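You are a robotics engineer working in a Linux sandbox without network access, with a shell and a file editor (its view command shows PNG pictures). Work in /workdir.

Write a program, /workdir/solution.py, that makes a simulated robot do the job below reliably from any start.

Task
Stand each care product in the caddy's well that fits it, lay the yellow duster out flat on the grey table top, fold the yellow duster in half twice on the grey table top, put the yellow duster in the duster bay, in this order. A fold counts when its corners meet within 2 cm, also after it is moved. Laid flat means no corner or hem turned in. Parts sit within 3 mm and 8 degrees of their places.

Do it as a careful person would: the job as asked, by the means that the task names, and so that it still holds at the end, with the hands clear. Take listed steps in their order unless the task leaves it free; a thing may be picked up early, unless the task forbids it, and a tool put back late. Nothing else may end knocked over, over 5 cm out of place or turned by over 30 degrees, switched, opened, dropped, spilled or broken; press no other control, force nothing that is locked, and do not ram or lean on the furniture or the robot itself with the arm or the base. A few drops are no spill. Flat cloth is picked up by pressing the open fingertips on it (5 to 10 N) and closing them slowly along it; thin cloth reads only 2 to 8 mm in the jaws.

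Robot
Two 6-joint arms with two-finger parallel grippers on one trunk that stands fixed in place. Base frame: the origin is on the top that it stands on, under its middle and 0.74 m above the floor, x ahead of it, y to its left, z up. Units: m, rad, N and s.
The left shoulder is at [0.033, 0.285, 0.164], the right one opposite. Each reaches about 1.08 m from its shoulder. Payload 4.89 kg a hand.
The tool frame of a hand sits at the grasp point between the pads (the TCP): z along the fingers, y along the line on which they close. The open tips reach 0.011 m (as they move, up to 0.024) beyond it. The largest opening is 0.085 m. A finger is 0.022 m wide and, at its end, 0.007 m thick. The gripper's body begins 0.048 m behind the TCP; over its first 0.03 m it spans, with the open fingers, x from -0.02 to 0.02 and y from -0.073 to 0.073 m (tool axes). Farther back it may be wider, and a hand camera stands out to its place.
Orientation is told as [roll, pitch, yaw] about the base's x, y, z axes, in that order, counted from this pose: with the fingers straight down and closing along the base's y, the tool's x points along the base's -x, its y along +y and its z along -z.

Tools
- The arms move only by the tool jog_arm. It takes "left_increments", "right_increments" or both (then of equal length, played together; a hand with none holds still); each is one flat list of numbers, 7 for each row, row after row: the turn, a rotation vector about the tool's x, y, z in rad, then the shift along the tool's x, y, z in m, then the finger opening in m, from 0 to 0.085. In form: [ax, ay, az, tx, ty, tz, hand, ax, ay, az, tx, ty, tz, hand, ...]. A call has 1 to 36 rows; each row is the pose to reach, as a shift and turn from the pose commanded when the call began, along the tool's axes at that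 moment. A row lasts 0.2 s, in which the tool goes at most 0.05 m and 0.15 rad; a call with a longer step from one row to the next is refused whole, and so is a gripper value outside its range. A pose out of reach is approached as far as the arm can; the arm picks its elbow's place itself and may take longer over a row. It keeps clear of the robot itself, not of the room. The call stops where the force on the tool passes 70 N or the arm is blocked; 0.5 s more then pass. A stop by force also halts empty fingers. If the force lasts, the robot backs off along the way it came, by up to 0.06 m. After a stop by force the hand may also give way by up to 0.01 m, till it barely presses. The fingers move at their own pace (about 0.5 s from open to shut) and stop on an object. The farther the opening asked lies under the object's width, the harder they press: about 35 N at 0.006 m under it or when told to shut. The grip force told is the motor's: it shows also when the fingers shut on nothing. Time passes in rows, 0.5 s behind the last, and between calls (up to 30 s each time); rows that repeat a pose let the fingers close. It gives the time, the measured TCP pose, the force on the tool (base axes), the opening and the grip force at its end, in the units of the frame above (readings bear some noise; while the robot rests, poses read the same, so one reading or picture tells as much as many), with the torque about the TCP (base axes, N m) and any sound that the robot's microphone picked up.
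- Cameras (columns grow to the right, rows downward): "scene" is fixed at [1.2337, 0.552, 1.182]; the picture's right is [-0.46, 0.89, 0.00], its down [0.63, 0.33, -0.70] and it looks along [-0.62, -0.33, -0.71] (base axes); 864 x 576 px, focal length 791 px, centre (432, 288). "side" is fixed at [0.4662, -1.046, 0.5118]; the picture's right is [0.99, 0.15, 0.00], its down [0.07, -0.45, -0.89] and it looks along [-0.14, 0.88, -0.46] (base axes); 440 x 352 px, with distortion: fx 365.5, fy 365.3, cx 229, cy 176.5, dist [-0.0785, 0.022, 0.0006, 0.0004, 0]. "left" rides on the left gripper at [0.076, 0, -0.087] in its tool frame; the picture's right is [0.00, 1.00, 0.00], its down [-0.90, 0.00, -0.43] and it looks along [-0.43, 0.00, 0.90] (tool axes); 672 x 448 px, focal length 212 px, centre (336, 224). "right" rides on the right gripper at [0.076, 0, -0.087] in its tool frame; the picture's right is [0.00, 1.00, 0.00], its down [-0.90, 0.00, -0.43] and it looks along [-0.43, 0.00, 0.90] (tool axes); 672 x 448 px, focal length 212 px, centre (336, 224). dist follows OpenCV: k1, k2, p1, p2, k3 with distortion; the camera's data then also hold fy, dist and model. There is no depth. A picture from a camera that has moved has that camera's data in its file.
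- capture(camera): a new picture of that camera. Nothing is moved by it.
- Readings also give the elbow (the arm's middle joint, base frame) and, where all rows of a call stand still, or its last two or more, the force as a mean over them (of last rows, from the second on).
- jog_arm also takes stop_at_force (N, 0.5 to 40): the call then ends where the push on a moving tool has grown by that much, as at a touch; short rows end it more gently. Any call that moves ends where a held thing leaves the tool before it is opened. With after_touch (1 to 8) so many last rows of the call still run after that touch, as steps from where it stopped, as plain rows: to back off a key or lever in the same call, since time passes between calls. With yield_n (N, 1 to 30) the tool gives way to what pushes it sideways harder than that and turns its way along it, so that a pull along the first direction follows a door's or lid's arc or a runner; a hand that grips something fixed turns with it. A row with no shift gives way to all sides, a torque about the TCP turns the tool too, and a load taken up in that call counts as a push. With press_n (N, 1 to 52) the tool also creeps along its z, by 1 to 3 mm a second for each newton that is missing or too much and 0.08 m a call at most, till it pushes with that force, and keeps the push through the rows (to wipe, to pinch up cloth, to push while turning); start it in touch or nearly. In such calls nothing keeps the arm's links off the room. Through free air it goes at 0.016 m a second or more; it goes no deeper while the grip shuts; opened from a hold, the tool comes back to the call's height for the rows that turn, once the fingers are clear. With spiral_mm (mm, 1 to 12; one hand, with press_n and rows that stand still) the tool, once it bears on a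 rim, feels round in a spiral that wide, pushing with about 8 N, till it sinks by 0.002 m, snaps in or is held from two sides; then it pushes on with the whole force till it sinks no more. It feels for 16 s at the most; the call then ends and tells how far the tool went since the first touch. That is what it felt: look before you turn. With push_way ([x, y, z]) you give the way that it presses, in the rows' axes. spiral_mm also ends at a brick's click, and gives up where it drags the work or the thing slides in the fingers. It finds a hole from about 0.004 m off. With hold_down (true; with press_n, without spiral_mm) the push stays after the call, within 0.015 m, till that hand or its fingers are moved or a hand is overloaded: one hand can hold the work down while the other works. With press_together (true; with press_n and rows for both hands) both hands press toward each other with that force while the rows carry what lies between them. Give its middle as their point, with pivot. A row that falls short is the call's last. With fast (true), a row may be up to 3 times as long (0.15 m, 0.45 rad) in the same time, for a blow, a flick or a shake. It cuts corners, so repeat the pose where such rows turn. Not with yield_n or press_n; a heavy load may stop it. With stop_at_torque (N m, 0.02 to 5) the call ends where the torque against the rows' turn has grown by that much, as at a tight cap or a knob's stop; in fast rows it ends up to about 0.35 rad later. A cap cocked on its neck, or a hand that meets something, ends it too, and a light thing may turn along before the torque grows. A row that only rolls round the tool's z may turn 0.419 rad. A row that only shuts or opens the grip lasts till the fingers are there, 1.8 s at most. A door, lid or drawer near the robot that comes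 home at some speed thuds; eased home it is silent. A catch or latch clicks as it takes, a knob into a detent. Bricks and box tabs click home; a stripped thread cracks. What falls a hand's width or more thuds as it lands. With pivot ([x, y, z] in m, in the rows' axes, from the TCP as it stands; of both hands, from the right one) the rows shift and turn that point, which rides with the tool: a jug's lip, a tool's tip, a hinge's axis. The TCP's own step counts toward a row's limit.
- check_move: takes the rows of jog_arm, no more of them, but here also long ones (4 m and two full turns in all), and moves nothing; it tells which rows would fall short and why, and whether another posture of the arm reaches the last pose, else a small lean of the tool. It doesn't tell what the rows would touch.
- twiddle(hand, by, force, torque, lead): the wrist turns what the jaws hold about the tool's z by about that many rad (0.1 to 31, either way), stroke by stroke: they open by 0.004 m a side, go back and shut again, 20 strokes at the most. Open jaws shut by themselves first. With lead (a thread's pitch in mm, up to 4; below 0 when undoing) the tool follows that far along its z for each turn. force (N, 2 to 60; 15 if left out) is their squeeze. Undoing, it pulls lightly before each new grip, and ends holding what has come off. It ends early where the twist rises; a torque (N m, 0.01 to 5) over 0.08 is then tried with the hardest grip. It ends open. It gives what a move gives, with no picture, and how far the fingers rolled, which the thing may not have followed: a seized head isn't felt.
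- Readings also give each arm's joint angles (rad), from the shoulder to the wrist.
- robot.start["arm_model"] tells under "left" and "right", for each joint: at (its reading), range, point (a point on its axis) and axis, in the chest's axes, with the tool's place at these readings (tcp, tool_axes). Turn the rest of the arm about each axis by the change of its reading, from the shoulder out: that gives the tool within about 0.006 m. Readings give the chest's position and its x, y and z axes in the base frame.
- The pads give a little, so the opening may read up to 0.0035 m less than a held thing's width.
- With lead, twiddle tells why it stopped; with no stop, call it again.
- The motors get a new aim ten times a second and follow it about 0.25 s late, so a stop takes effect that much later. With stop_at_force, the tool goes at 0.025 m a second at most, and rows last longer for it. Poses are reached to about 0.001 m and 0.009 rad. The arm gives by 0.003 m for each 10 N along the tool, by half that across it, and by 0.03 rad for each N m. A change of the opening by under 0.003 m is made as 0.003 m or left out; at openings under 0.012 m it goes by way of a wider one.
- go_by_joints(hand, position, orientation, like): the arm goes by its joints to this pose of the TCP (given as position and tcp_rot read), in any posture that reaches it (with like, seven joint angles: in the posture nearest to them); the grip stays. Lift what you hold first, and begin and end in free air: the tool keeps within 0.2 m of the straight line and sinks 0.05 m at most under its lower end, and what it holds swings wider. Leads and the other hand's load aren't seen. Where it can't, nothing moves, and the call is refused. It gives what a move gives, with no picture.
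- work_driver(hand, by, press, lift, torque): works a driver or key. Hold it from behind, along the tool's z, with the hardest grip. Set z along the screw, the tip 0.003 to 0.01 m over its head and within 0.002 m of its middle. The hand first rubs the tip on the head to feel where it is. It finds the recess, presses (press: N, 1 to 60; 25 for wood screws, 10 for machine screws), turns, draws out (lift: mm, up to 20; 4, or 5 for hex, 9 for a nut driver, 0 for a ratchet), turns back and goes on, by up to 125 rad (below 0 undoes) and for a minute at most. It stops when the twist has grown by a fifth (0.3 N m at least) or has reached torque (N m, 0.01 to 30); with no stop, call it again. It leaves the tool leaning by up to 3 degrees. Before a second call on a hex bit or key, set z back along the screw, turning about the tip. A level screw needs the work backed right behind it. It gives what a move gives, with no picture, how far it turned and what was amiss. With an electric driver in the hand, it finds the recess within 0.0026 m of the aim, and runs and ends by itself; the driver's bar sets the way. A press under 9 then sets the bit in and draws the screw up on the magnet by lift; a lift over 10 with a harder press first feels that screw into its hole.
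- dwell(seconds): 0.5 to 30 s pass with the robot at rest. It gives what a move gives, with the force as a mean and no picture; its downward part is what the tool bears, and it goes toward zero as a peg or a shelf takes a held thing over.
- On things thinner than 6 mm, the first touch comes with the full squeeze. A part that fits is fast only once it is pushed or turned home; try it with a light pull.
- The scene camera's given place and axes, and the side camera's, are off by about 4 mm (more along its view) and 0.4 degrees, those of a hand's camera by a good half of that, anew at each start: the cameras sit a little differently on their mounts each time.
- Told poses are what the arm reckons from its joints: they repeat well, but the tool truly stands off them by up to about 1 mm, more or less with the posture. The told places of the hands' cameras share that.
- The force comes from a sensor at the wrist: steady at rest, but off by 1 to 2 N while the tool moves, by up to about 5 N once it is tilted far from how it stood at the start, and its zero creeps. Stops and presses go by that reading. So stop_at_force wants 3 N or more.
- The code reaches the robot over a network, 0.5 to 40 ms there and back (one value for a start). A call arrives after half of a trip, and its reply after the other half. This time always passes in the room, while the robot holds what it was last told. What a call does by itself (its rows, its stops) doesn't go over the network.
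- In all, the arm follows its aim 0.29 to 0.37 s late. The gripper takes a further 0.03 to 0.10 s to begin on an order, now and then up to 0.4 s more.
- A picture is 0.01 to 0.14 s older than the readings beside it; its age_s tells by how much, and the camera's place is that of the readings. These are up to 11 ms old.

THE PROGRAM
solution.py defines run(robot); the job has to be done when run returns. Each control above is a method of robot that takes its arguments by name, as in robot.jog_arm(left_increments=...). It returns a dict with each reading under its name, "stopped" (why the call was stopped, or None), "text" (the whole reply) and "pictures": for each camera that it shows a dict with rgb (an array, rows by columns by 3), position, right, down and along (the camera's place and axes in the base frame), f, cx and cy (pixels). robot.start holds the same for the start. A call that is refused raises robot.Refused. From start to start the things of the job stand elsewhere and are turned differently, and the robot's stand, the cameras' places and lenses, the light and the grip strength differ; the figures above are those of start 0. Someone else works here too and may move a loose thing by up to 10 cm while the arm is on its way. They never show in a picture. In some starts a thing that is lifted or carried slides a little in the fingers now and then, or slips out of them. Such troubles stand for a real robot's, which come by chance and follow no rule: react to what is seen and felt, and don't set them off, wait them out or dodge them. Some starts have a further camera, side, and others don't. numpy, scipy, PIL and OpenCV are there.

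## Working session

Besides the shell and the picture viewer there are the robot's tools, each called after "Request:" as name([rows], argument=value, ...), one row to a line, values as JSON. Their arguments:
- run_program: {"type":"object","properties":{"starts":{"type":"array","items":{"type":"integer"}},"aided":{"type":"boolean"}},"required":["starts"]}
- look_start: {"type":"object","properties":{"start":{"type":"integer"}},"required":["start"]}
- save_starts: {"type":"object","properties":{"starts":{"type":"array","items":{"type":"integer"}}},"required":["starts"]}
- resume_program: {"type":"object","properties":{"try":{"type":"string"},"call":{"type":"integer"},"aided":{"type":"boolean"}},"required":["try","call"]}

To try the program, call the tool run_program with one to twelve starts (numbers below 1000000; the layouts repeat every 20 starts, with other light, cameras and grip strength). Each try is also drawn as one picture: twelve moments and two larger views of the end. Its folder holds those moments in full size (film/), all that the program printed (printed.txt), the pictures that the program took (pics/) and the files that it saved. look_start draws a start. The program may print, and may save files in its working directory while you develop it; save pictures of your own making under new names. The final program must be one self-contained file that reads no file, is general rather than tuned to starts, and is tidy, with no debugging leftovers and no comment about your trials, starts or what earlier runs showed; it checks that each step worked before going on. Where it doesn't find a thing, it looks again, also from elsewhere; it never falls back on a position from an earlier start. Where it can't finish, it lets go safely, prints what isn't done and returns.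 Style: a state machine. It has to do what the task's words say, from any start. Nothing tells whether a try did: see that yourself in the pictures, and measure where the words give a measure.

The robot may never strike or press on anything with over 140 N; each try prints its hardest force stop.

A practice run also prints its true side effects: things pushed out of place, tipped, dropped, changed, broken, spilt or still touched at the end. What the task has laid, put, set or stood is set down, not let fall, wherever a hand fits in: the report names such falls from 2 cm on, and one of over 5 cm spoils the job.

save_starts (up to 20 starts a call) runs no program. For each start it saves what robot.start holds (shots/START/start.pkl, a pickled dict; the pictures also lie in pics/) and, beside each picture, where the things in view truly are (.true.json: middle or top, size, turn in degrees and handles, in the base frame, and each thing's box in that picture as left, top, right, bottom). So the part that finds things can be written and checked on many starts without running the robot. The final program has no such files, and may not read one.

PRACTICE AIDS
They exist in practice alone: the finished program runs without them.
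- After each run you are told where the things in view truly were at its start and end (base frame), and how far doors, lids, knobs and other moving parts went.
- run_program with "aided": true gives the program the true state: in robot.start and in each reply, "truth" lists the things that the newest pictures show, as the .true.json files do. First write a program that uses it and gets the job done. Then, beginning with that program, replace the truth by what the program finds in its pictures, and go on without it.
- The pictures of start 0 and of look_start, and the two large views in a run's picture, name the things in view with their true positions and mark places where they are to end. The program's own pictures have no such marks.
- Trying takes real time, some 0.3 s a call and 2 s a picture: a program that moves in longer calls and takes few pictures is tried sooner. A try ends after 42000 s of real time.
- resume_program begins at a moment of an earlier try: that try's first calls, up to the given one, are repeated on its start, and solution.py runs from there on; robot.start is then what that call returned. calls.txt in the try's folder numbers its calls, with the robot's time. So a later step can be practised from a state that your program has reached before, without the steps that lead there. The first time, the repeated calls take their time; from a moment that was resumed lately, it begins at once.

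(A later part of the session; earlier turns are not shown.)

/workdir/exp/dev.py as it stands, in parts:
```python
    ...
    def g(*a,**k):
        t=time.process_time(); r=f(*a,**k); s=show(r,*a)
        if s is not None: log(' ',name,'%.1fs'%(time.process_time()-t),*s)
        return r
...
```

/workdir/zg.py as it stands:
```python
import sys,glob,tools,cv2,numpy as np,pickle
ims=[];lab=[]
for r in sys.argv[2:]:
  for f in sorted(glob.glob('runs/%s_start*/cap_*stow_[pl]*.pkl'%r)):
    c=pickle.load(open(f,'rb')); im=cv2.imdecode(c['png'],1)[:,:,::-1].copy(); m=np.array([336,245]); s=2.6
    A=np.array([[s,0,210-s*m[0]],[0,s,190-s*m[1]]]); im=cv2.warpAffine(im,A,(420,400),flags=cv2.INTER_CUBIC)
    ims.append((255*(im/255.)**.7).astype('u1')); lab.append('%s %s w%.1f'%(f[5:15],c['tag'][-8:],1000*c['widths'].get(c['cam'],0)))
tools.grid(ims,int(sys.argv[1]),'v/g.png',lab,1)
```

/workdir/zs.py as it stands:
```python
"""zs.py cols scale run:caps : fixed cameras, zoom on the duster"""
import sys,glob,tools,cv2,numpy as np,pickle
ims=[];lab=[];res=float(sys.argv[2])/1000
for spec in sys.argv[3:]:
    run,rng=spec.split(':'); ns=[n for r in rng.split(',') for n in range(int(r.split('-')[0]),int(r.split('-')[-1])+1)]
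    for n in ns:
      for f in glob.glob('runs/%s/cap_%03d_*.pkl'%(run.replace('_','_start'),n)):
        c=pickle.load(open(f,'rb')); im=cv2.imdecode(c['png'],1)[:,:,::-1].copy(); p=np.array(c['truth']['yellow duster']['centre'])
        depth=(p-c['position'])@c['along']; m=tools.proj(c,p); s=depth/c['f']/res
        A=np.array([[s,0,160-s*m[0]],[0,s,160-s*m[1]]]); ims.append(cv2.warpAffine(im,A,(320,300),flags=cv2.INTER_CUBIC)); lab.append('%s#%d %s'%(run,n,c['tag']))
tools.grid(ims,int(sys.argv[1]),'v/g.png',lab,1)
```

```bash
cd /workdir; for r in 047 048 049 050; do grep -h -E "VARIANT|RESULT|CRASH|PRINT" runs/${r}_start4/log.txt; done; python3 zg.py 4 047 048 049 050; cp v/g.png v/h.png; python3 zs.py 4 0.7 047_4:4 048_4:4 049_4:4 050_4:4; python3 -c "
import cv2,numpy as np
a=cv2.imread('v/h.png');b=cv2.imread('v/g.png');a=cv2.resize(a,(b.shape[1],a.shape[0]*b.shape[1]//a.shape[1]));cv2.imwrite('v/g.png',np.vstack([a,b]))"
```

```text
[0.0 c0] VARIANT STOW_DEPTH=.022,STOW_FORCE=10,FOLDED_THICKNESS=.005
[479.0 c4] RESULT before w [30.4] along [8.0, 2.0, -2.0, 1.0] side [-2.0, 5.0, -2.0, -1.0] z [1.0, 2.0, 3.0, 5.0]
[483.3 c7] RESULT pinched w [2.0] along [7.0, 2.0, -2.0, 6.0] side [-2.0, 5.0, -2.0, -0.0] z [1.0, 2.0, 3.0, 5.0]
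[485.0 c8] RESULT lifted w [2.0] along [8.0, 2.0, -2.0, 6.0] side [-3.0, 4.0, -2.0, 0.0] z [1.0, 2.0, 3.0, 5.0]
[486.5 c10] RESULT dragged w [2.0] along [8.0, 2.0, -2.0, 6.0] side [-3.0, 4.0, -2.0, 0.0] z [1.0, 2.0, 3.0, 5.0]
[0.0 c0] VARIANT skew=.5
[478.2 c4] RESULT before w [55.9] along [8.0, 2.0, -2.0, 1.0] side [-2.0, 5.0, -2.0, -1.0] z [1.0, 2.0, 3.0, 5.0]
[482.8 c7] RESULT pinched w [3.6] along [8.0, 3.0, -3.0, 8.0] side [-3.0, 4.0, -2.0, 0.0] z [1.0, 2.0, 3.0, 6.0]
[484.5 c8] RESULT lifted w [3.2] along [8.0, 3.0, -3.0, 12.0] side [-3.0, 5.0, -3.0, 1.0] z [1.0, 2.0, 3.0, 6.0]
[486.0 c10] RESULT dragged w [3.2] along [9.0, 3.0, -2.0, 13.0] side [-2.0, 4.0, -3.0, 1.0] z [1.0, 2.0, 3.0, 6.0]
[0.0 c0] VARIANT skew=-.5
[479.6 c4] RESULT before w [56.4] along [8.0, 2.0, -2.0, 1.0] side [-2.0, 5.0, -2.0, -1.0] z [1.0, 2.0, 3.0, 5.0]
[483.9 c7] RESULT pinched w [3.2] along [8.0, 2.0, -2.0, 8.0] side [-3.0, 4.0, -2.0, 0.0] z [1.0, 2.0, 3.0, 6.0]
[485.6 c8] RESULT lifted w [3.2] along [8.0, 3.0, -3.0, 9.0] side [-4.0, 4.0, -1.0, 0.0] z [1.0, 2.0, 3.0, 6.0]
[487.1 c10] RESULT dragged w [3.2] along [7.0, 3.0, -3.0, 9.0] side [-3.0, 5.0, -1.0, -1.0] z [1.0, 2.0, 3.0, 6.0]
[0.0 c0] VARIANT bow=-.7,h=.05
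[478.9 c4] RESULT before w [55.9] along [8.0, 2.0, -2.0, 1.0] side [-2.0, 5.0, -2.0, -1.0] z [1.0, 2.0, 3.0, 5.0]
[483.9 c7] RESULT pinched w [10.4] along [8.0, 2.0, -2.0, 6.0] side [-2.0, 5.0, -2.0, 1.0] z [1.0, 2.0, 3.0, 5.0]
[486.5 c8] RESULT lifted w [10.9] along [7.0, 2.0, -2.0, 9.0] side [-3.0, 4.0, -2.0, 1.0] z [1.0, 2.0, 3.0, 6.0]
[488.0 c10] RESULT dragged w [10.9] along [8.0, 2.0, -2.0, 9.0] side [-3.0, 4.0, -2.0, 1.0] z [1.0, 2.0, 3.0, 6.0]
```

View /workdir/v/g.png

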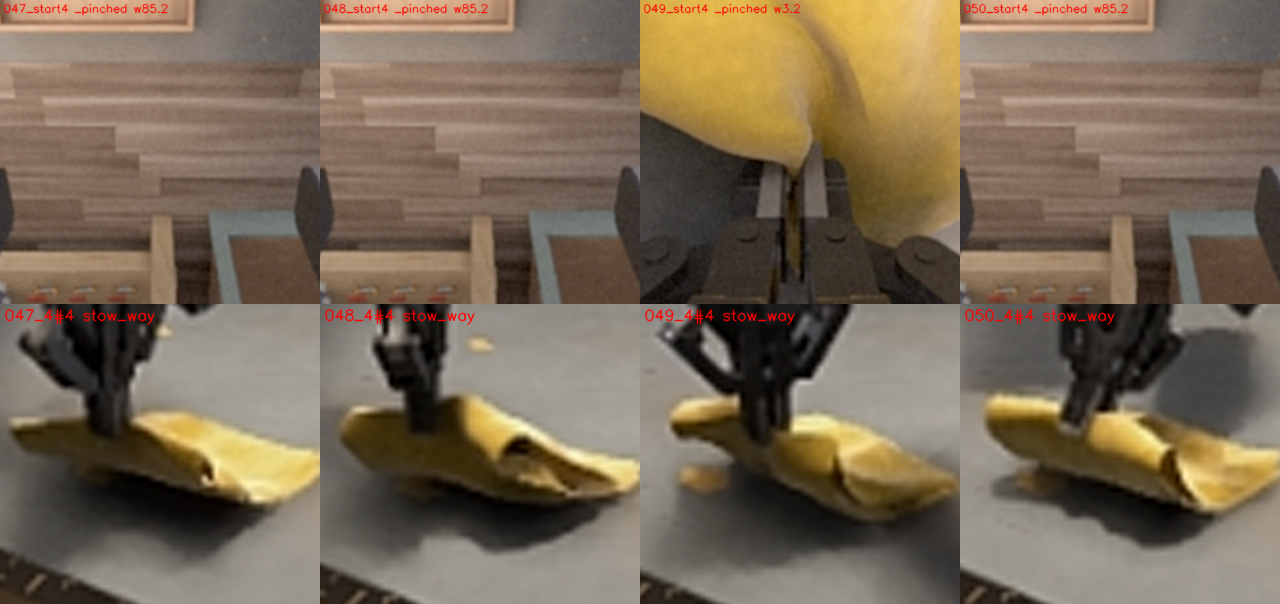

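```bash
cd /workdir && ls && ls src exp && wc -l src/* && cat build.sh
```

```text
__pycache__
build.sh
caps.py
close.py
corners.py
exp
lint.py
log.txt
looks.py
old
pics
runs
seq.py
shots
show.py
solution.py
src
start0
tools.py
v
vt.py
zc.py
zf.py
zg.py
zq.py
zs.py
exp:
TRUST_TRUTH
base0.py
c1.py
c2.py
cdev.py
dev.py
e1.py
e2.py
e3.py
ed.py
f1.py
f2.py
foldlog.py
m1.py
m2.py
mk_states.py
mock.py
mounts.pkl
out.sh
queue.txt
res.py
states_008.pkl
story.py
stow2.py
t_cadgeo.py
t_cal.py
t_cloth.py
t_col.py
t_elbow.py
t_f2.py
t_find.py
t_fitpairs.py
t_flat.py
t_gap.py
t_held.py
t_held2.py
t_held3.py
t_heldlog.py
t_hue.py
t_lean.py
t_lying.py
t_pairs.py
t_plan.py
t_policy.py
t_prof.py
t_review.py
t_short.py
t_slides.py
t_stow.py
t_two.py
t_ways.py
t_x5.py
v8.py
x1.py
x10.py
x2.py
x3.py
x4.py
x5.py
x6.py
x7.py
x8.py
x9.py
xlib.py

src:
00_head.py
10_arms.py
20_things.py
30_motion.py
40_pictures.py
42_fit.py
43_products.py
44_outline.py
50_plan.py
55_pinch.py
60_scene.py
70_stock.py
80_duster.py
90_job.py
    68 src/00_head.py
   149 src/10_arms.py
   238 src/20_things.py
   191 src/30_motion.py
   102 src/40_pictures.py
   128 src/42_fit.py
   120 src/43_products.py
   149 src/44_outline.py
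   121 src/50_plan.py
   227 src/55_pinch.py
   147 src/60_scene.py
   294 src/70_stock.py
   318 src/80_duster.py
    77 src/90_job.py
  2329 total
#!/bin/bash
cat src/[0-9]*.py "$@" > solution.py; python3 -m py_compile solution.py
```

```bash
cd /workdir && cat src/55_pinch.py src/80_duster.py
```

```text
# ---------------------------------------------------------------- planning how to carry cloth

PINCH_FORCE, HOVER, TIP = 7.0, 0.07, tip_length(0.0)
SWEEP, FLAP, INSET = 0.05, 0.012, 0.017
DOUBLE_SWEEP, DOUBLE_FORCE, DOUBLE_INSET = 0.08, 20.0, 0.023
STOW_DEPTH, STOW_FORCE, FOLDED_THICKNESS = 0.048, 18.0, 0.0065
SMOOTH_FORCE, CLOTH_MARGIN, LINK_MARGIN = 5.0, 0.026, 0.02
SKIM, LANDED, HEM_LANDED = 0.11, 0.004, 0.016
WIDEST_HOLD, LIFTED = 0.315, 6


@dataclass
class Pinch:
    """Two fingers sweep cloth up along the line `inward` and meet at `place`.

    At a hem the inner finger stands still, elsewhere both move. The hand leans to the left
    of that line by `lean`, and the outer finger starts lower than the inner one by `step`.
    The way lists the fingertips' stations as (x, y, z, turn, bow): the turn counts from the
    pinch, and the bow tilts the hand away from the cloth.
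    """
    place: np.ndarray
    inward: np.ndarray
    opening: float = SWEEP
    at_hem: bool = True
    lean: float = 0.0
    step: float = 0.0
    force: float = PINCH_FORCE
    way: np.ndarray = None

    @classmethod
    def of_hem(cls, point, inward, opening=SWEEP):
        return cls(point + (opening + FLAP) * inward, inward, opening)

    @property
    def outward(self):
        """The direction away from the cloth at the end of the way."""
        return -turned(self.inward, self.way[-1, 3])

    def posed(self, stations, yaw, tips=TIP):
        side = np.sign(math.sin(yaw - bearing(self.inward)))
        poses = make_pose(stations[:, :3], yaw + stations[:, 3], side * self.lean, -side * stations[:, 4])
        poses[:, 2] += 0.011 * abs(math.sin(self.lean)) + 0.007 * np.abs(np.sin(stations[:, 4]))
        poses[:, :3] -= tips * tool_axes(poses)[..., 2]
        return poses

    def poses(self, arm, flipped):
        """The hand's poses: above the cloth, on it, closed, and along the way."""
        first = self.place - self.at_hem * self.inward * self.opening / 2
        stations = np.vstack([[*first, HOVER, 0, 0], [*first, 0, 0, 0], [*self.place, 0, 0, 0], self.way])
        poses = self.posed(stations, bearing(self.inward) + (math.pi if flipped else -math.pi) / 2)
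        poses[:, 3] += arm.unwound(poses[0])[3] - poses[0, 3]
        return poses

    def sweep(self, yaw):
        """The rows and openings that close the fingers with both tips down."""
        steps = max(8, round(self.opening / 0.008))
        openings = self.opening * (1 - np.clip(np.arange(-1, steps + 2) / steps, 0, 1))
        bows = np.arcsin(np.minimum(self.step / np.maximum(openings, 0.001), 0.3))
        places = self.place - self.at_hem * self.inward * (openings / 2 * np.cos(bows))[:, None]
        stations = np.column_stack([places, 0.003 + openings / 2 * np.sin(bows), np.zeros_like(bows), bows])
        return self.posed(stations, yaw, np.array([[tip_length(opening)] for opening in openings])), openings


def turned(v, angle):
    return v * math.cos(angle) + across(v) * math.sin(angle)


def middle_of(pinches):
    return np.mean([pinch.place for pinch in pinches], 0)


def with_way(pinches, stations, stretch=0.0):
    """The pinches, led as a pair whose middle passes these stations; the stretch is told for each or for all."""
    led = []
    for pinch in pinches:
        offset = pinch.place - middle_of(pinches)
        way = [[*(turned(offset + unit(offset) * more / 2, turn) + (x, y)), z, turn, bow]
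               for (x, y, z, turn, bow), more in zip(stations, np.broadcast_to(stretch, len(stations)))]
        led.append(replace(pinch, way=np.array(way)))
    return led


def laying_way(pinches, turn, heading, end, length, run, bow=0.0):
    """Stations that lift cloth of this length clear, let its lower hem skim the table, and lay it out."""
    middle, start, top = middle_of(pinches), end - run * heading, length + 0.04
    return [[*middle, min(0.09, length - 0.03), 0, 0],
            [*(middle + start) / 2, max(0.5 * top + 0.09, min(top, 0.2)), turn / 2, 0],
            [*start, top, turn, 0],
            [*start + 0.01 * heading, length + 0.015, turn, 0],
            [*start + SKIM * heading, length - 0.025, turn, 0],
            [*end, HEM_LANDED if pinches[0].at_hem else LANDED + 0.013 * max(bow - 0.6, 0), turn, bow]]


def trailing_way(start, outward, heading, end, height, floor):
    """Stations that draw cloth along a curve, so low that most of it lies on what it passes over."""
    reach = norm(end - start)
    guides = np.array([start, start + 0.3 * reach * outward, end - 0.8 * reach * heading, end])
    share = np.linspace(0, 1, 13)[:, None]
    curve = sum(math.comb(3, k) * share ** k * (1 - share) ** (3 - k) * guide for k, guide in enumerate(guides))
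    turns = np.unwrap(bearing(np.vstack([outward, curve[2:] - curve[:-2], heading])))
    heights = np.minimum(height, floor + LANDED + 0.8 * norm(curve - end))
    heights[:3] = 0.02, 0.04, height
    return np.column_stack([curve, heights, turns - turns[0], np.zeros(len(curve))])


def ways_to_pinch(hands, hand, pinch, things):
    """The (cost, gap, arm's balls, pinch, poses) that carry out a pinch with a hand; it leans only where it must."""
    arm, found = hands.arm[hand], []
    for extra, flipped in itertools.product((0.0,) if pinch.lean else (0.0, -0.35, 0.35), (False, True)):
        if extra and any(way[3].lean == pinch.lean for way in found):
            break
        leaning = replace(pinch, lean=pinch.lean + extra)
        poses = leaning.poses(arm, flipped)
        stroked = moved(poses[-1], 0.035 * (pinch.at_hem and not pinch.step) * pinch.outward)
        body = arm.body(np.linspace(poses, [*poses[1:], stroked], 3, axis=1)[:, 1:], pinch.opening)
        gap = min(own_gap(body).min() - CLOTH_MARGIN, room_gap(joined(body["fingers"], body["palm"]), things).min(),
                  room_gap(joined(body["wrist"], body["forearm"]), things).min() - LINK_MARGIN)
        if gap > 0 and hands.reachable(hand, poses).all():
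            cost = 0.2 * np.abs(poses[:, 3]).mean() + norm(poses[:, :2] - arm.foot[:2]).mean() + 3 * abs(extra)
            found.append((cost, gap, whole(body), leaning, poses))
    return found


def plan_pinches(hands, pinches, things):
    """The (cost, {hand: (pinch, poses)}) that carries out these pinches best, or None."""
    plans = []
    for chosen in itertools.permutations(HANDS, len(pinches)):
        sides = np.diff([pinch.way[-1, 1] for pinch in pinches]) * (1 if chosen[0] == "right" else -1)
        if (sides < -0.1).any():
            continue
        for ways in itertools.product(*(ways_to_pinch(hands, *pair, things) for pair in zip(chosen, pinches))):
            costs, gaps, balls, led, poses = zip(*ways)
            idle = OTHER[chosen[0]]
            other = balls[1] if len(ways) > 1 else whole(hands.body(idle, hands.parked[idle]))
            gap = min(*gaps, ball_gap(balls[0], other).min() - ARMS_MARGIN)
            if gap > 0:
                plans.append((sum(costs) + 100 * max(0.006 - gap, 0), dict(zip(chosen, zip(led, poses)))))
    return min(plans, key=lambda plan: plan[0], default=None)


def best_plan(hands, options, things):
    """The best plan for one of these (cost, pinches), or None."""
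    best_cost, best = np.inf, None
    for cost, pinches in sorted(options, key=lambda option: option[0]):
        if cost + 0.45 * len(pinches) + 0.5 > best_cost:
            break
        plan = plan_pinches(hands, pinches, things)
        if plan and cost + plan[0] < best_cost:
            best_cost, best = cost + plan[0], plan[1]
    return best


class Workspace:
    """The free part of the table beside the caddy, and the ways to lay the duster there."""

    def __init__(self, table, caddy):
        self.caddy, self.front = caddy, table[1, 0]
        self.left = min(caddy.to_base((x, -BLOCK_HALF[1], 0))[1] for x in (-0.06, 0.27))
        self.middle = np.array([self.front - 0.225, min(0.0, self.left - 0.22)])

    def hangs(self, pinch):
        """Ways to lift the duster by one point and lay it out lengthwise."""
        heading = np.array([0.0, -1.0])
        turn = np.clip(wrap(bearing(heading) - bearing(-pinch.inward)), -1.6, 1.6)
        for x, y, share in itertools.product((0.0, 0.04), (0.0, 0.05), (1.0, 0.5, 0.0)):
            end = np.array([max(self.middle[0] + 0.02, 0.38) + x, max(self.left - 0.61 - y, -0.46)])
            way = laying_way([pinch], share * turn, heading, end, 0.40, 0.50)
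            yield 5 * (x + y) + 1 - share, with_way([pinch], way)

    def spreads(self, pinches, bodies, width, slack):
        """Ways to lift the duster by two points and lay it out; it lies towards one of `bodies` from them.

        If it may be slack between them, the hands are free to part once it hangs.
        """
        length, shifts, runs = SIDE - SWEEP - FLAP, (0, -0.04, 0.03, -0.09, -0.14), (0.36, 0.33, 0.29)
        parting = max(WIDEST_HOLD - norm(pinches[1].place - pinches[0].place), 0.0) * slack
        middle = np.minimum(self.middle, (1.0, self.left - 0.06 - width / 2))
        for y, run, sign, body in itertools.product(shifts, runs, (-1, 1), bodies):
            heading = np.array([sign, 0.0])
            turn = wrap(bearing(heading) - bearing(-body))
            if abs(turn) < 2.1:
                way = laying_way(pinches, turn, heading, middle + (0, y) + (length - SIDE / 2) * heading, length, run)
                stretch = np.repeat([0.003, max(parting, 0.003)], 3)
                yield 8 * abs(y) + 15 * (0.36 - run) + 0.5 * abs(turn), with_way(pinches, way, stretch)

    def smoothings(self, points, outward, pull, apart):
        """Ways to press shut fingers on two points of a hem and draw them outward, and each aside by its `apart`."""
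        along = unit(points[1] - points[0])
        for share, inward in itertools.product((1.0, 0.6), (-outward, along)):
            ends = points + share * (pull * outward + np.outer(apart * (-1, 1), along))
            if ends[:, 0].max() < self.front - 0.01:
                yield 5 * (1 - share) + abs(inward @ along), [
                    Pinch(point, inward, 0.0, False, force=SMOOTH_FORCE, way=np.array([[*end, 0, 0, 0]]))
                    for point, end in zip(points, ends)]

    def folds(self, ends, heading, bow):
        """Ways to lift the duster by both ends of its middle line and lay it down double.

        Two layers take a firmer and wider pinch, and the hands lean apart to have room.
        """
        line, double = unit(ends[1] - ends[0]), norm(ends[1] - ends[0]) < 0.75 * SIDE
        opening, force, inset, leans = ((DOUBLE_SWEEP, DOUBLE_FORCE, DOUBLE_INSET, (0.3, 0.45)) if double
                                        else (SWEEP, PINCH_FORCE, INSET, (0.0,)))
        length = SIDE / 2 - opening / 2
        shifts = ((0, 0), (0, -0.05), (0.04, 0), (0, -0.1), (0.04, -0.05), (-0.03, 0), (0, 0.04), (0.07, -0.1))
        for lean, sign, shift in itertools.product(leans, (-1, 1), shifts):
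            inward = sign * across(line)
            pinches = [Pinch(end + way * inset * line, inward, opening, False, way * sign * lean, force=force)
                       for end, way in zip(ends, (1, -1))]
            turn = wrap(bearing(heading) - bearing(-inward))
            end = self.middle + shift + (length - SIDE / 4) * heading
            end[1] = min(end[1], self.left - 0.06 + 0.24 * min(heading[1], 0))
            if abs(turn) < 2.1:
                way = laying_way(pinches, turn, heading, end, length, 0.24, bow)
                yield 8 * norm(np.array(shift)) + 15 * lean + 0.5 * abs(turn), with_way(pinches, way, 0.002 * (not double))

    def stows(self, point, inward):
        """Ways to draw the folded duster into the bay by the middle of a fold, which one finger pushes up."""
        pinch = Pinch(point + STOW_DEPTH * inward, inward, STOW_DEPTH + 0.008, step=FOLDED_THICKNESS, force=STOW_FORCE)
        heading = self.caddy.axes[:2, 1]
        end = self.caddy.to_base((*BAY_MIDDLE, 0))[:2] + (SIDE / 4 - 0.02) * heading
        way = trailing_way(pinch.place, -inward, heading, end, WALL_TOP + 0.025, BAY_FLOOR + 0.003)
        for bow in (0.45, 0.3, 0.0):
            way[-2:, 4] = 0.5 * bow, bow
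            yield 10 * (0.45 - bow), with_way([pinch], way)


# ---------------------------------------------------------------- the steps for the duster

CLOTH_IN_JAWS, FOUR_LAYERS = 0.0011, 0.003
WIDE_SWEEP, STROKE_FORCE, TOP_LAYER_FORCE = 0.06, 6.0, 5.0
VIEW_DISTANCES = (0.48, 0.40, 0.32)
# For each fold: the ways that it may face and how far the hands bow as they lay it down, each with its cost.
FOLD_WAYS = ((((1, 0), 0.6, 0.0), ((0, 1), 0.6, 1.0), ((-1, 0), 0.6, 1.5), ((1, 0), 0.3, 1.0), ((0, 1), 0.3, 2.0)),
             (((0, 1), 0.9, 0.0), ((1, 0), 0.9, 0.0), ((0, 1), 0.6, 1.5), ((1, 0), 0.6, 2.0)))


def corner_likeness(corner):
    return min(corner.lengths.min(), 0.06) + 0.2 * min(corner.lengths.max(), 0.12) - 0.15 * abs(corner.angle - math.pi / 2)


def hem_flaws(outline, a, b, heading):
    """How little the line from one corner to another looks like a whole hem with the cloth on its left.

    Corners that trailed behind when the cloth was laid towards `heading` are the likeliest true ones.
    """
    span, aside = norm(b.place - a.place), (outline.points - a.place) @ across(unit(b.place - a.place))
    if not 0.18 < span < 0.40 or aside.max() < -aside.min():
        return np.inf
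    ahead = outline.points @ heading
    less, more = sorted((ahead.max() - corner.place @ heading) / max(np.ptp(ahead), 0.01) for corner in (a, b))
    return (max(span - SIDE - 0.01, 0) / 0.005 + max(SIDE - span, 0) / 0.1 - aside.min() / 0.07
            + 0.85 * sum(abs(corner.angle - math.pi / 2) for corner in (a, b)) - 2 * more - 0.65 * less)


class DusterSteps:
    """The states that lay the duster flat, fold it and stow it."""

    def __init__(self, hands, scene):
        self.hands, self.scene, self.map = hands, scene, TableMap()
        self.outline = self.expected = self.plan = None
        self.heading, self.crease = np.zeros(2), None
        self.folds, self.doubted, self.stowed = 0, False, False
        self.moves = []

    @property
    def space(self):
        return Workspace(self.scene.table, self.scene.caddy)

    def find(self):
        """Look down on the duster until all of it is in view."""
        scene = self.scene
        places = [self.space.middle if self.expected is None else self.expected]
        places += [np.array(point) for point in ((0.36, -0.2), (0.36, 0.15), (0.40, 0.42), (0.36, -0.45))]
        distance, best = VIEW_DISTANCES[self.folds], None
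        for _ in range(6):
            place = places.pop(0)
            picture = scene.look_at(at_height(np.maximum(place, (0.3, -0.45)), 0.0), distance)
            outline, distance = self.map.outline(picture, scene.caddy), VIEW_DISTANCES[0]
            if outline and outline.cut < 0.01 and norm(outline.middle - place) < 0.1:
                return outline
            if outline and best is None:
                places.insert(0, outline.middle)
            elif outline or not places:
                return outline or best
            best = outline or best
        return best

    def inspect(self):
        """See how the duster lies, and choose what to do with it next."""
        self.hands.choose_parking(self.scene.things())
        outline = self.outline = self.find()
        if outline is None:
            raise Trouble("the duster was not found")
        self.expected = outline.middle
        if self.folds and (self.doubted or not self.folded_well(outline)):
            print("The fold is not true, so the duster is opened again.")
            self.folds, self.doubted, self.moves = 0, False, []
            return State.HANG
        if self.folds == 2:
            self.stowed = self.in_bay(outline)
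            return State.FINISH if self.stowed else State.STOW
        if self.folds == 1 or self.lies_flat(outline):
            return State.FOLD
        return self.next_to_unfold(outline)

    def lies_flat(self, outline):
        return (self.moves[-1:] == [State.SMOOTH] and outline.sides.min() > SIDE - 0.001 and outline.dent < 0.01
                and outline.area > 1.015 * SIDE ** 2 and self.scene.caddy.footprint(outline.points).min() > 0.005)

    def folded_well(self, outline):
        """Whether the outline is that of a half or a quarter whose corners meet."""
        wanted = SIDE / 2 * np.array([1, 1, 2, 2] if self.folds == 1 else [1, 1, 1, 1])
        off = np.sort(outline.sides) - wanted
        return -0.025 < off.min() and off.max() < 0.018 and outline.dent < 0.016

    def in_bay(self, outline):
        caddy = self.scene.caddy
        local = (at_height(outline.points, 0.0) - caddy.origin) @ caddy.axes
        return bool((np.abs(local[:, :2] - BAY_MIDDLE) < np.add(BAY_HALF, 0.003)).all())

    def next_to_unfold(self, outline):
        """Hang the duster by a corner, open it by both ends, then spread and smooth it until that leads no further."""
        share = outline.area / SIDE ** 2
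        since = list(itertools.takewhile(lambda state: state is not State.HANG, reversed(self.moves)))
        if self.moves and not since and np.ptp(outline.points @ self.heading) > 0.3:
            return State.OPEN_OUT
        if share > 0.86 and self.heading.any() and State.SPREAD in since[:2]:
            return State.SMOOTH
        patience = 0 if share < 0.3 else 2 if share < 0.6 else 4 if share < 0.85 else 8
        flaws = min((flaws for flaws, _, _ in self.hems()), default=np.inf)
        fit = flaws < (2.0 if self.heading.any() and since else 0.5)
        return State.SPREAD if fit and since.count(State.SPREAD) < patience else State.HANG

    def hems(self):
        """The pairs of corners that may be the ends of a hem, as (flaws, first, second), the likeliest first."""
        pairs = [(hem_flaws(self.outline, a, b, self.heading), a, b)
                 for a, b in itertools.permutations(self.outline.corners, 2)]
        return sorted((pair for pair in pairs if np.isfinite(pair[0])), key=lambda pair: pair[0])

    def hang(self):
        """Lift the duster by one corner and lay it out lengthwise, which brings out the opposite corner."""
        corners = sorted(self.outline.corners, key=lambda corner: -corner_likeness(corner))
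        pinches = [Pinch.of_hem(corner.place, corner.inward, WIDE_SWEEP) for corner in corners]
        pinches += [Pinch.of_hem(point, self.outline.inward(point), WIDE_SWEEP) for point in self.outline.points[::60]]
        if self.outline.area < 0.3 * SIDE ** 2:
            pinches = [replace(pinch, force=TOP_LAYER_FORCE) for pinch in pinches]
        tries = self.moves.count(State.HANG)
        skipped = int(tries > 2 and tries % 2 == 1)
        return self.unfold(State.HANG, [(cost + 3 * rank, ways) for rank, pinch in enumerate(pinches[skipped:])
                                        for cost, ways in self.space.hangs(pinch)])

    def open_out(self):
        """Lift the drawn-out duster by both its ends and lay it out sideways, which brings out a third corner."""
        outline = self.outline
        first = outline.points[np.argmax(outline.points @ self.heading)]
        second = outline.points[np.argmax(norm(outline.points - first))]
        axis, options = unit(second - first), []
        for twists in itertools.product((0.0, -0.45, 0.45), (0.0, -0.45, 0.45)):
            pinches = [Pinch.of_hem(point, turned(unit(outline.inward(point) + way * axis), twist), WIDE_SWEEP)
                       for point, way, twist in zip((first, second), (1, -1), twists)]
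            ways = self.space.spreads(pinches, (across(axis), -across(axis)), math.sqrt(2) * SIDE, slack=True)
            options += [(cost + 4 * np.abs(twists).sum(), led) for cost, led in ways]
        return self.unfold(State.OPEN_OUT, options)

    def corner_pinch(self, corner, along, body):
        """Pinch square to the hem beside a corner, or straight into the corner if there is no cloth for that."""
        line = corner.place + INSET * along + np.arange(-0.01, 0.04, 0.001)[:, None] * body
        pinch = Pinch.of_hem(line[np.argmax(self.outline.distance(line) < 0)], body)
        if corner.angle < 1.2 or self.outline.distance(np.linspace(line[-1], pinch.place, 3)).max() > -0.008:
            return Pinch.of_hem(corner.place, self.outline.inward(corner.place))
        return pinch

    def spread(self):
        """Lift the duster by both ends of a hem and lay it out."""
        options, rumpled = [], self.outline.area < 0.9 * SIDE ** 2
        for flaws, a, b in self.hems()[:4]:
            along = unit(b.place - a.place)
            body = across(along)
            pinches = [self.corner_pinch(a, along, body), self.corner_pinch(b, -along, body)]
            slack = rumpled or norm(b.place - a.place) < SIDE - 0.01
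            ways = self.space.spreads(pinches, [body], SIDE + 0.06 * rumpled, slack)
            options += [(cost + 3 * flaws, led) for cost, led in ways]
        return self.unfold(State.SPREAD, options)

    def unfold(self, move, options):
        self.moves.append(move)
        self.carry(options)
        pinch, _ = next(iter(self.plan.values()))
        self.heading = unit(pinch.way[-1, :2] - pinch.way[-2, :2])
        self.expected = self.release_hem() - 0.11 * self.heading
        return State.INSPECT

    def smooth(self):
        """Press on both ends of a hem and draw it outward: first the hem that was held, then the opposite one."""
        outline, wanted = self.outline, self.heading * (-1 if self.moves[-1] is State.SMOOTH else 1)
        self.moves.append(State.SMOOTH)
        ends, body = outline.side_towards(wanted)
        inner = ends + 0.01 * np.outer((1, -1), unit(ends[1] - ends[0]))
        lines = inner[:, None] + np.arange(-0.02, 0.1, 0.001)[:, None] * body
        points = np.array([line[np.argmax(outline.distance(line) < -0.003)] + 0.001 * body for line in lines])
        lacking = SIDE + 0.007 - np.ptp(outline.frame @ body) + ((points - ends) @ body).max()
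        apart = np.clip(outline.distance(ends) * 1.5, 0.008, 0.03)
        self.approach(list(self.space.smoothings(points, -body, np.clip(1.5 * lacking + 0.02, 0.03, 0.07), apart)))
        self.hands.go({hand: moved(poses[1], 0.003 * UP) for hand, (_, poses) in self.plan.items()})
        shares = np.clip(np.arange(-2, 7) / 6, 0, 1)[:, None]
        self.press({hand: self.hands.aim[hand] + shares * (poses[3] - poses[2])
                    for hand, (_, poses) in self.plan.items()})
        self.expected = self.withdraw() + SIDE / 2 * body
        return State.INSPECT

    def fold(self):
        """Lift the duster by its middle line, so that the corners hang together, and lay it down double."""
        frame, options = self.outline.frame, []
        middles = (frame + np.roll(frame, -1, 0)) / 2
        for side, (heading, bow, extra) in itertools.product(range(2), FOLD_WAYS[self.folds]):
            if self.outline.sides[side] > 0.75 * SIDE:
                ways = self.space.folds(middles[side::2], np.array(heading, float), bow)
                options += [(cost + extra, pinches) for cost, pinches in ways]
        self.carry(options)
        self.doubted = self.folds == 1 and min(map(self.hands.width, self.plan)) < FOUR_LAYERS
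        self.crease = next(iter(self.plan.values()))[0].outward
        self.expected = self.release_fold() - 0.05 * self.crease
        self.folds += 1
        return State.INSPECT

    def stow(self):
        """Draw the duster into the bay by the middle of its second fold."""
        ends, inward = self.outline.side_towards(self.crease)
        self.carry(list(self.space.stows(ends.mean(0), inward)))
        self.crease = self.scene.caddy.axes[:2, 1]
        self.expected = self.release_fold() - 0.03 * self.crease
        return State.INSPECT

    def approach(self, options):
        """Bring the hands over the duster for the best of these options, and see that it still lies there."""
        hands, things = self.hands, self.scene.things()
        plan = best_plan(hands, options, things)
        if not plan:
            raise Trouble("the duster cannot be reached")
        hands.arrange({hand: poses[0] for hand, (_, poses) in plan.items()}, things,
                      {hand: pinch.opening for hand, (pinch, _) in plan.items()})
        hand, (pinch, _) = next(iter(plan.items()))
        if self.changed(self.scene.see(hand), pinch.place) > 0.2:
            raise Trouble("the duster has been moved")
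        self.plan = plan

    def carry(self, options):
        """Pinch up the duster and take it along the way of the best of these options."""
        self.approach(options)
        hands, plan = self.hands, self.plan
        self.sweep()
        if not all(map(self.holds, plan)):
            raise Trouble("the duster was not pinched")
        hands.go({hand: poses[3:LIFTED] for hand, (_, poses) in plan.items()}, 0.04)
        if not all(map(self.holds, plan)):
            raise Trouble("the duster has slipped")
        self.lay(self.draw_taut())

    def draw_taut(self):
        """Part the hands as far as planned or until the cloth is taut; gives what each lacks of the plan."""
        hands, plan = self.hands, self.plan
        lacking = {hand: np.zeros(3) for hand in plan}
        if len(plan) == 2:
            now, then = (plan["left"][1][index, :3] - plan["right"][1][index, :3] for index in (LIFTED - 1, LIFTED))
            half = np.array([1, -1])[:, None] * (then - now) / 2
            goals = {hand: moved(hands.aim[hand], shift) for hand, shift in zip(HANDS, half)}
            if norm(then - now) > 0.002 and hands.move(goals, 0.003, stop_at_force=4):
                lacking = {hand: (goals[hand] - hands.aim[hand])[:3] + 0.003 * unit(shift)
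                           for hand, shift in zip(HANDS, half)}
        return lacking

    def lay(self, lacking):
        self.hands.go({hand: moved(poses[LIFTED:], -lacking[hand]) for hand, (_, poses) in self.plan.items()}, 0.028)
        if not all(map(self.holds, self.plan)):
            raise Trouble("the duster has slipped")

    def changed(self, picture, place):
        """The share of the table around a place where the cloth no longer lies as its outline says."""
        points = place + spread_out(*2 * [np.arange(-0.09, 0.091, 0.01)])[:, :2]
        yellow, seen = self.map.yellow(picture, self.scene.caddy, points)
        outside = self.outline.distance(points)
        clear = seen & (np.abs(outside) > 0.008)
        return (yellow != (outside < 0))[clear].sum() / max(clear.sum(), 1)

    def holds(self, hand):
        return self.hands.width(hand) > CLOTH_IN_JAWS

    def press(self, rows, openings=None, force=None):
        """Play rows with the fingertips pressing down, if both hands can push that way, else along the fingers."""
        ways = np.array([-UP @ tool_axes(poses[0]) for poses in rows.values()])
        options = {"push_way": ways[0].tolist()} if ways[0, 2] < 0.999 and np.ptp(ways, axis=0).max() < 0.05 else {}
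        self.hands.play(rows, openings, press_n=force or next(iter(self.plan.values()))[0].force, **options)

    def sweep(self):
        """Press the open fingertips on the cloth and close them slowly along it."""
        rows, openings = {}, {}
        for hand, (pinch, poses) in self.plan.items():
            rows[hand], openings[hand] = pinch.sweep(poses[1, 3])
        self.hands.go({hand: rows[hand][0] for hand in rows})
        self.press(rows, openings)

    def release_hem(self):
        """Tuck the held hem's flap forward, and stroke the gathered cloth out flat as the fingers open."""
        hands, outward = self.hands, {hand: pinch.outward for hand, (pinch, _) in self.plan.items()}
        hands.go({hand: moved(hands.aim[hand], (*-0.016 * outward[hand], -0.013)) for hand in outward}, 0.01)
        shares, common = np.array([0, 0, 0.25, 0.5, 0.75, 1]), np.mean(list(outward.values()), 0)
        self.press({hand: [moved(hands.aim[hand], share * (0.016 * way + 0.006 * common)) for share in shares]
                    for hand, way in outward.items()}, force=STROKE_FORCE)
        rows, openings = {}, {}
        for hand, way in outward.items():
            openings[hand] = np.clip(np.arange(-1, 11) / 8, 0, 1) * (self.plan[hand][0].opening + 0.002)
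            rows[hand] = [moved(hands.aim[hand], (*opening / 2 * way, tip_length(opening) - TIP))
                          for opening in openings[hand]]
        self.press(rows, openings, STROKE_FORCE)
        return self.withdraw()

    def release_fold(self):
        hands = self.hands
        openings = (0.01, 0.015, 0.02, 0.02)
        hands.play({hand: [hands.aim[hand]] * len(openings) for hand in self.plan}, dict.fromkeys(self.plan, openings))
        return self.withdraw()

    def withdraw(self):
        """Draw the open hands back along their fingers; gives the point between them."""
        hands, aims = self.hands, {hand: self.hands.aim[hand] for hand in self.plan}
        self.plan = None
        hands.go({hand: moved(aim, -0.08 * tool_axes(aim)[:, 2]) for hand, aim in aims.items()}, 0.03)
        return np.mean(list(aims.values()), 0)[:2]

    def recover(self):
        """After trouble: set down cloth that is still held, let go and rise."""
        hands = self.hands
        if self.plan:
            held = [hand for hand in self.plan if self.holds(hand) and hands.aim[hand][2] > TIP + 0.02]
            if held:
                clear = min(self.scene.caddy.footprint(hands.aim[hand]) for hand in held) > 0.06
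                hands.move({hand: moved(hands.aim[hand], z=TIP + 0.01 + (0.0 if clear else WALL_TOP)) for hand in held})
            hands.grip({hand: pinch.opening for hand, (pinch, _) in self.plan.items()})
            self.heading = np.zeros(2)
        self.plan = None
        hands.rise(0.14)
        return State.INSPECT
```

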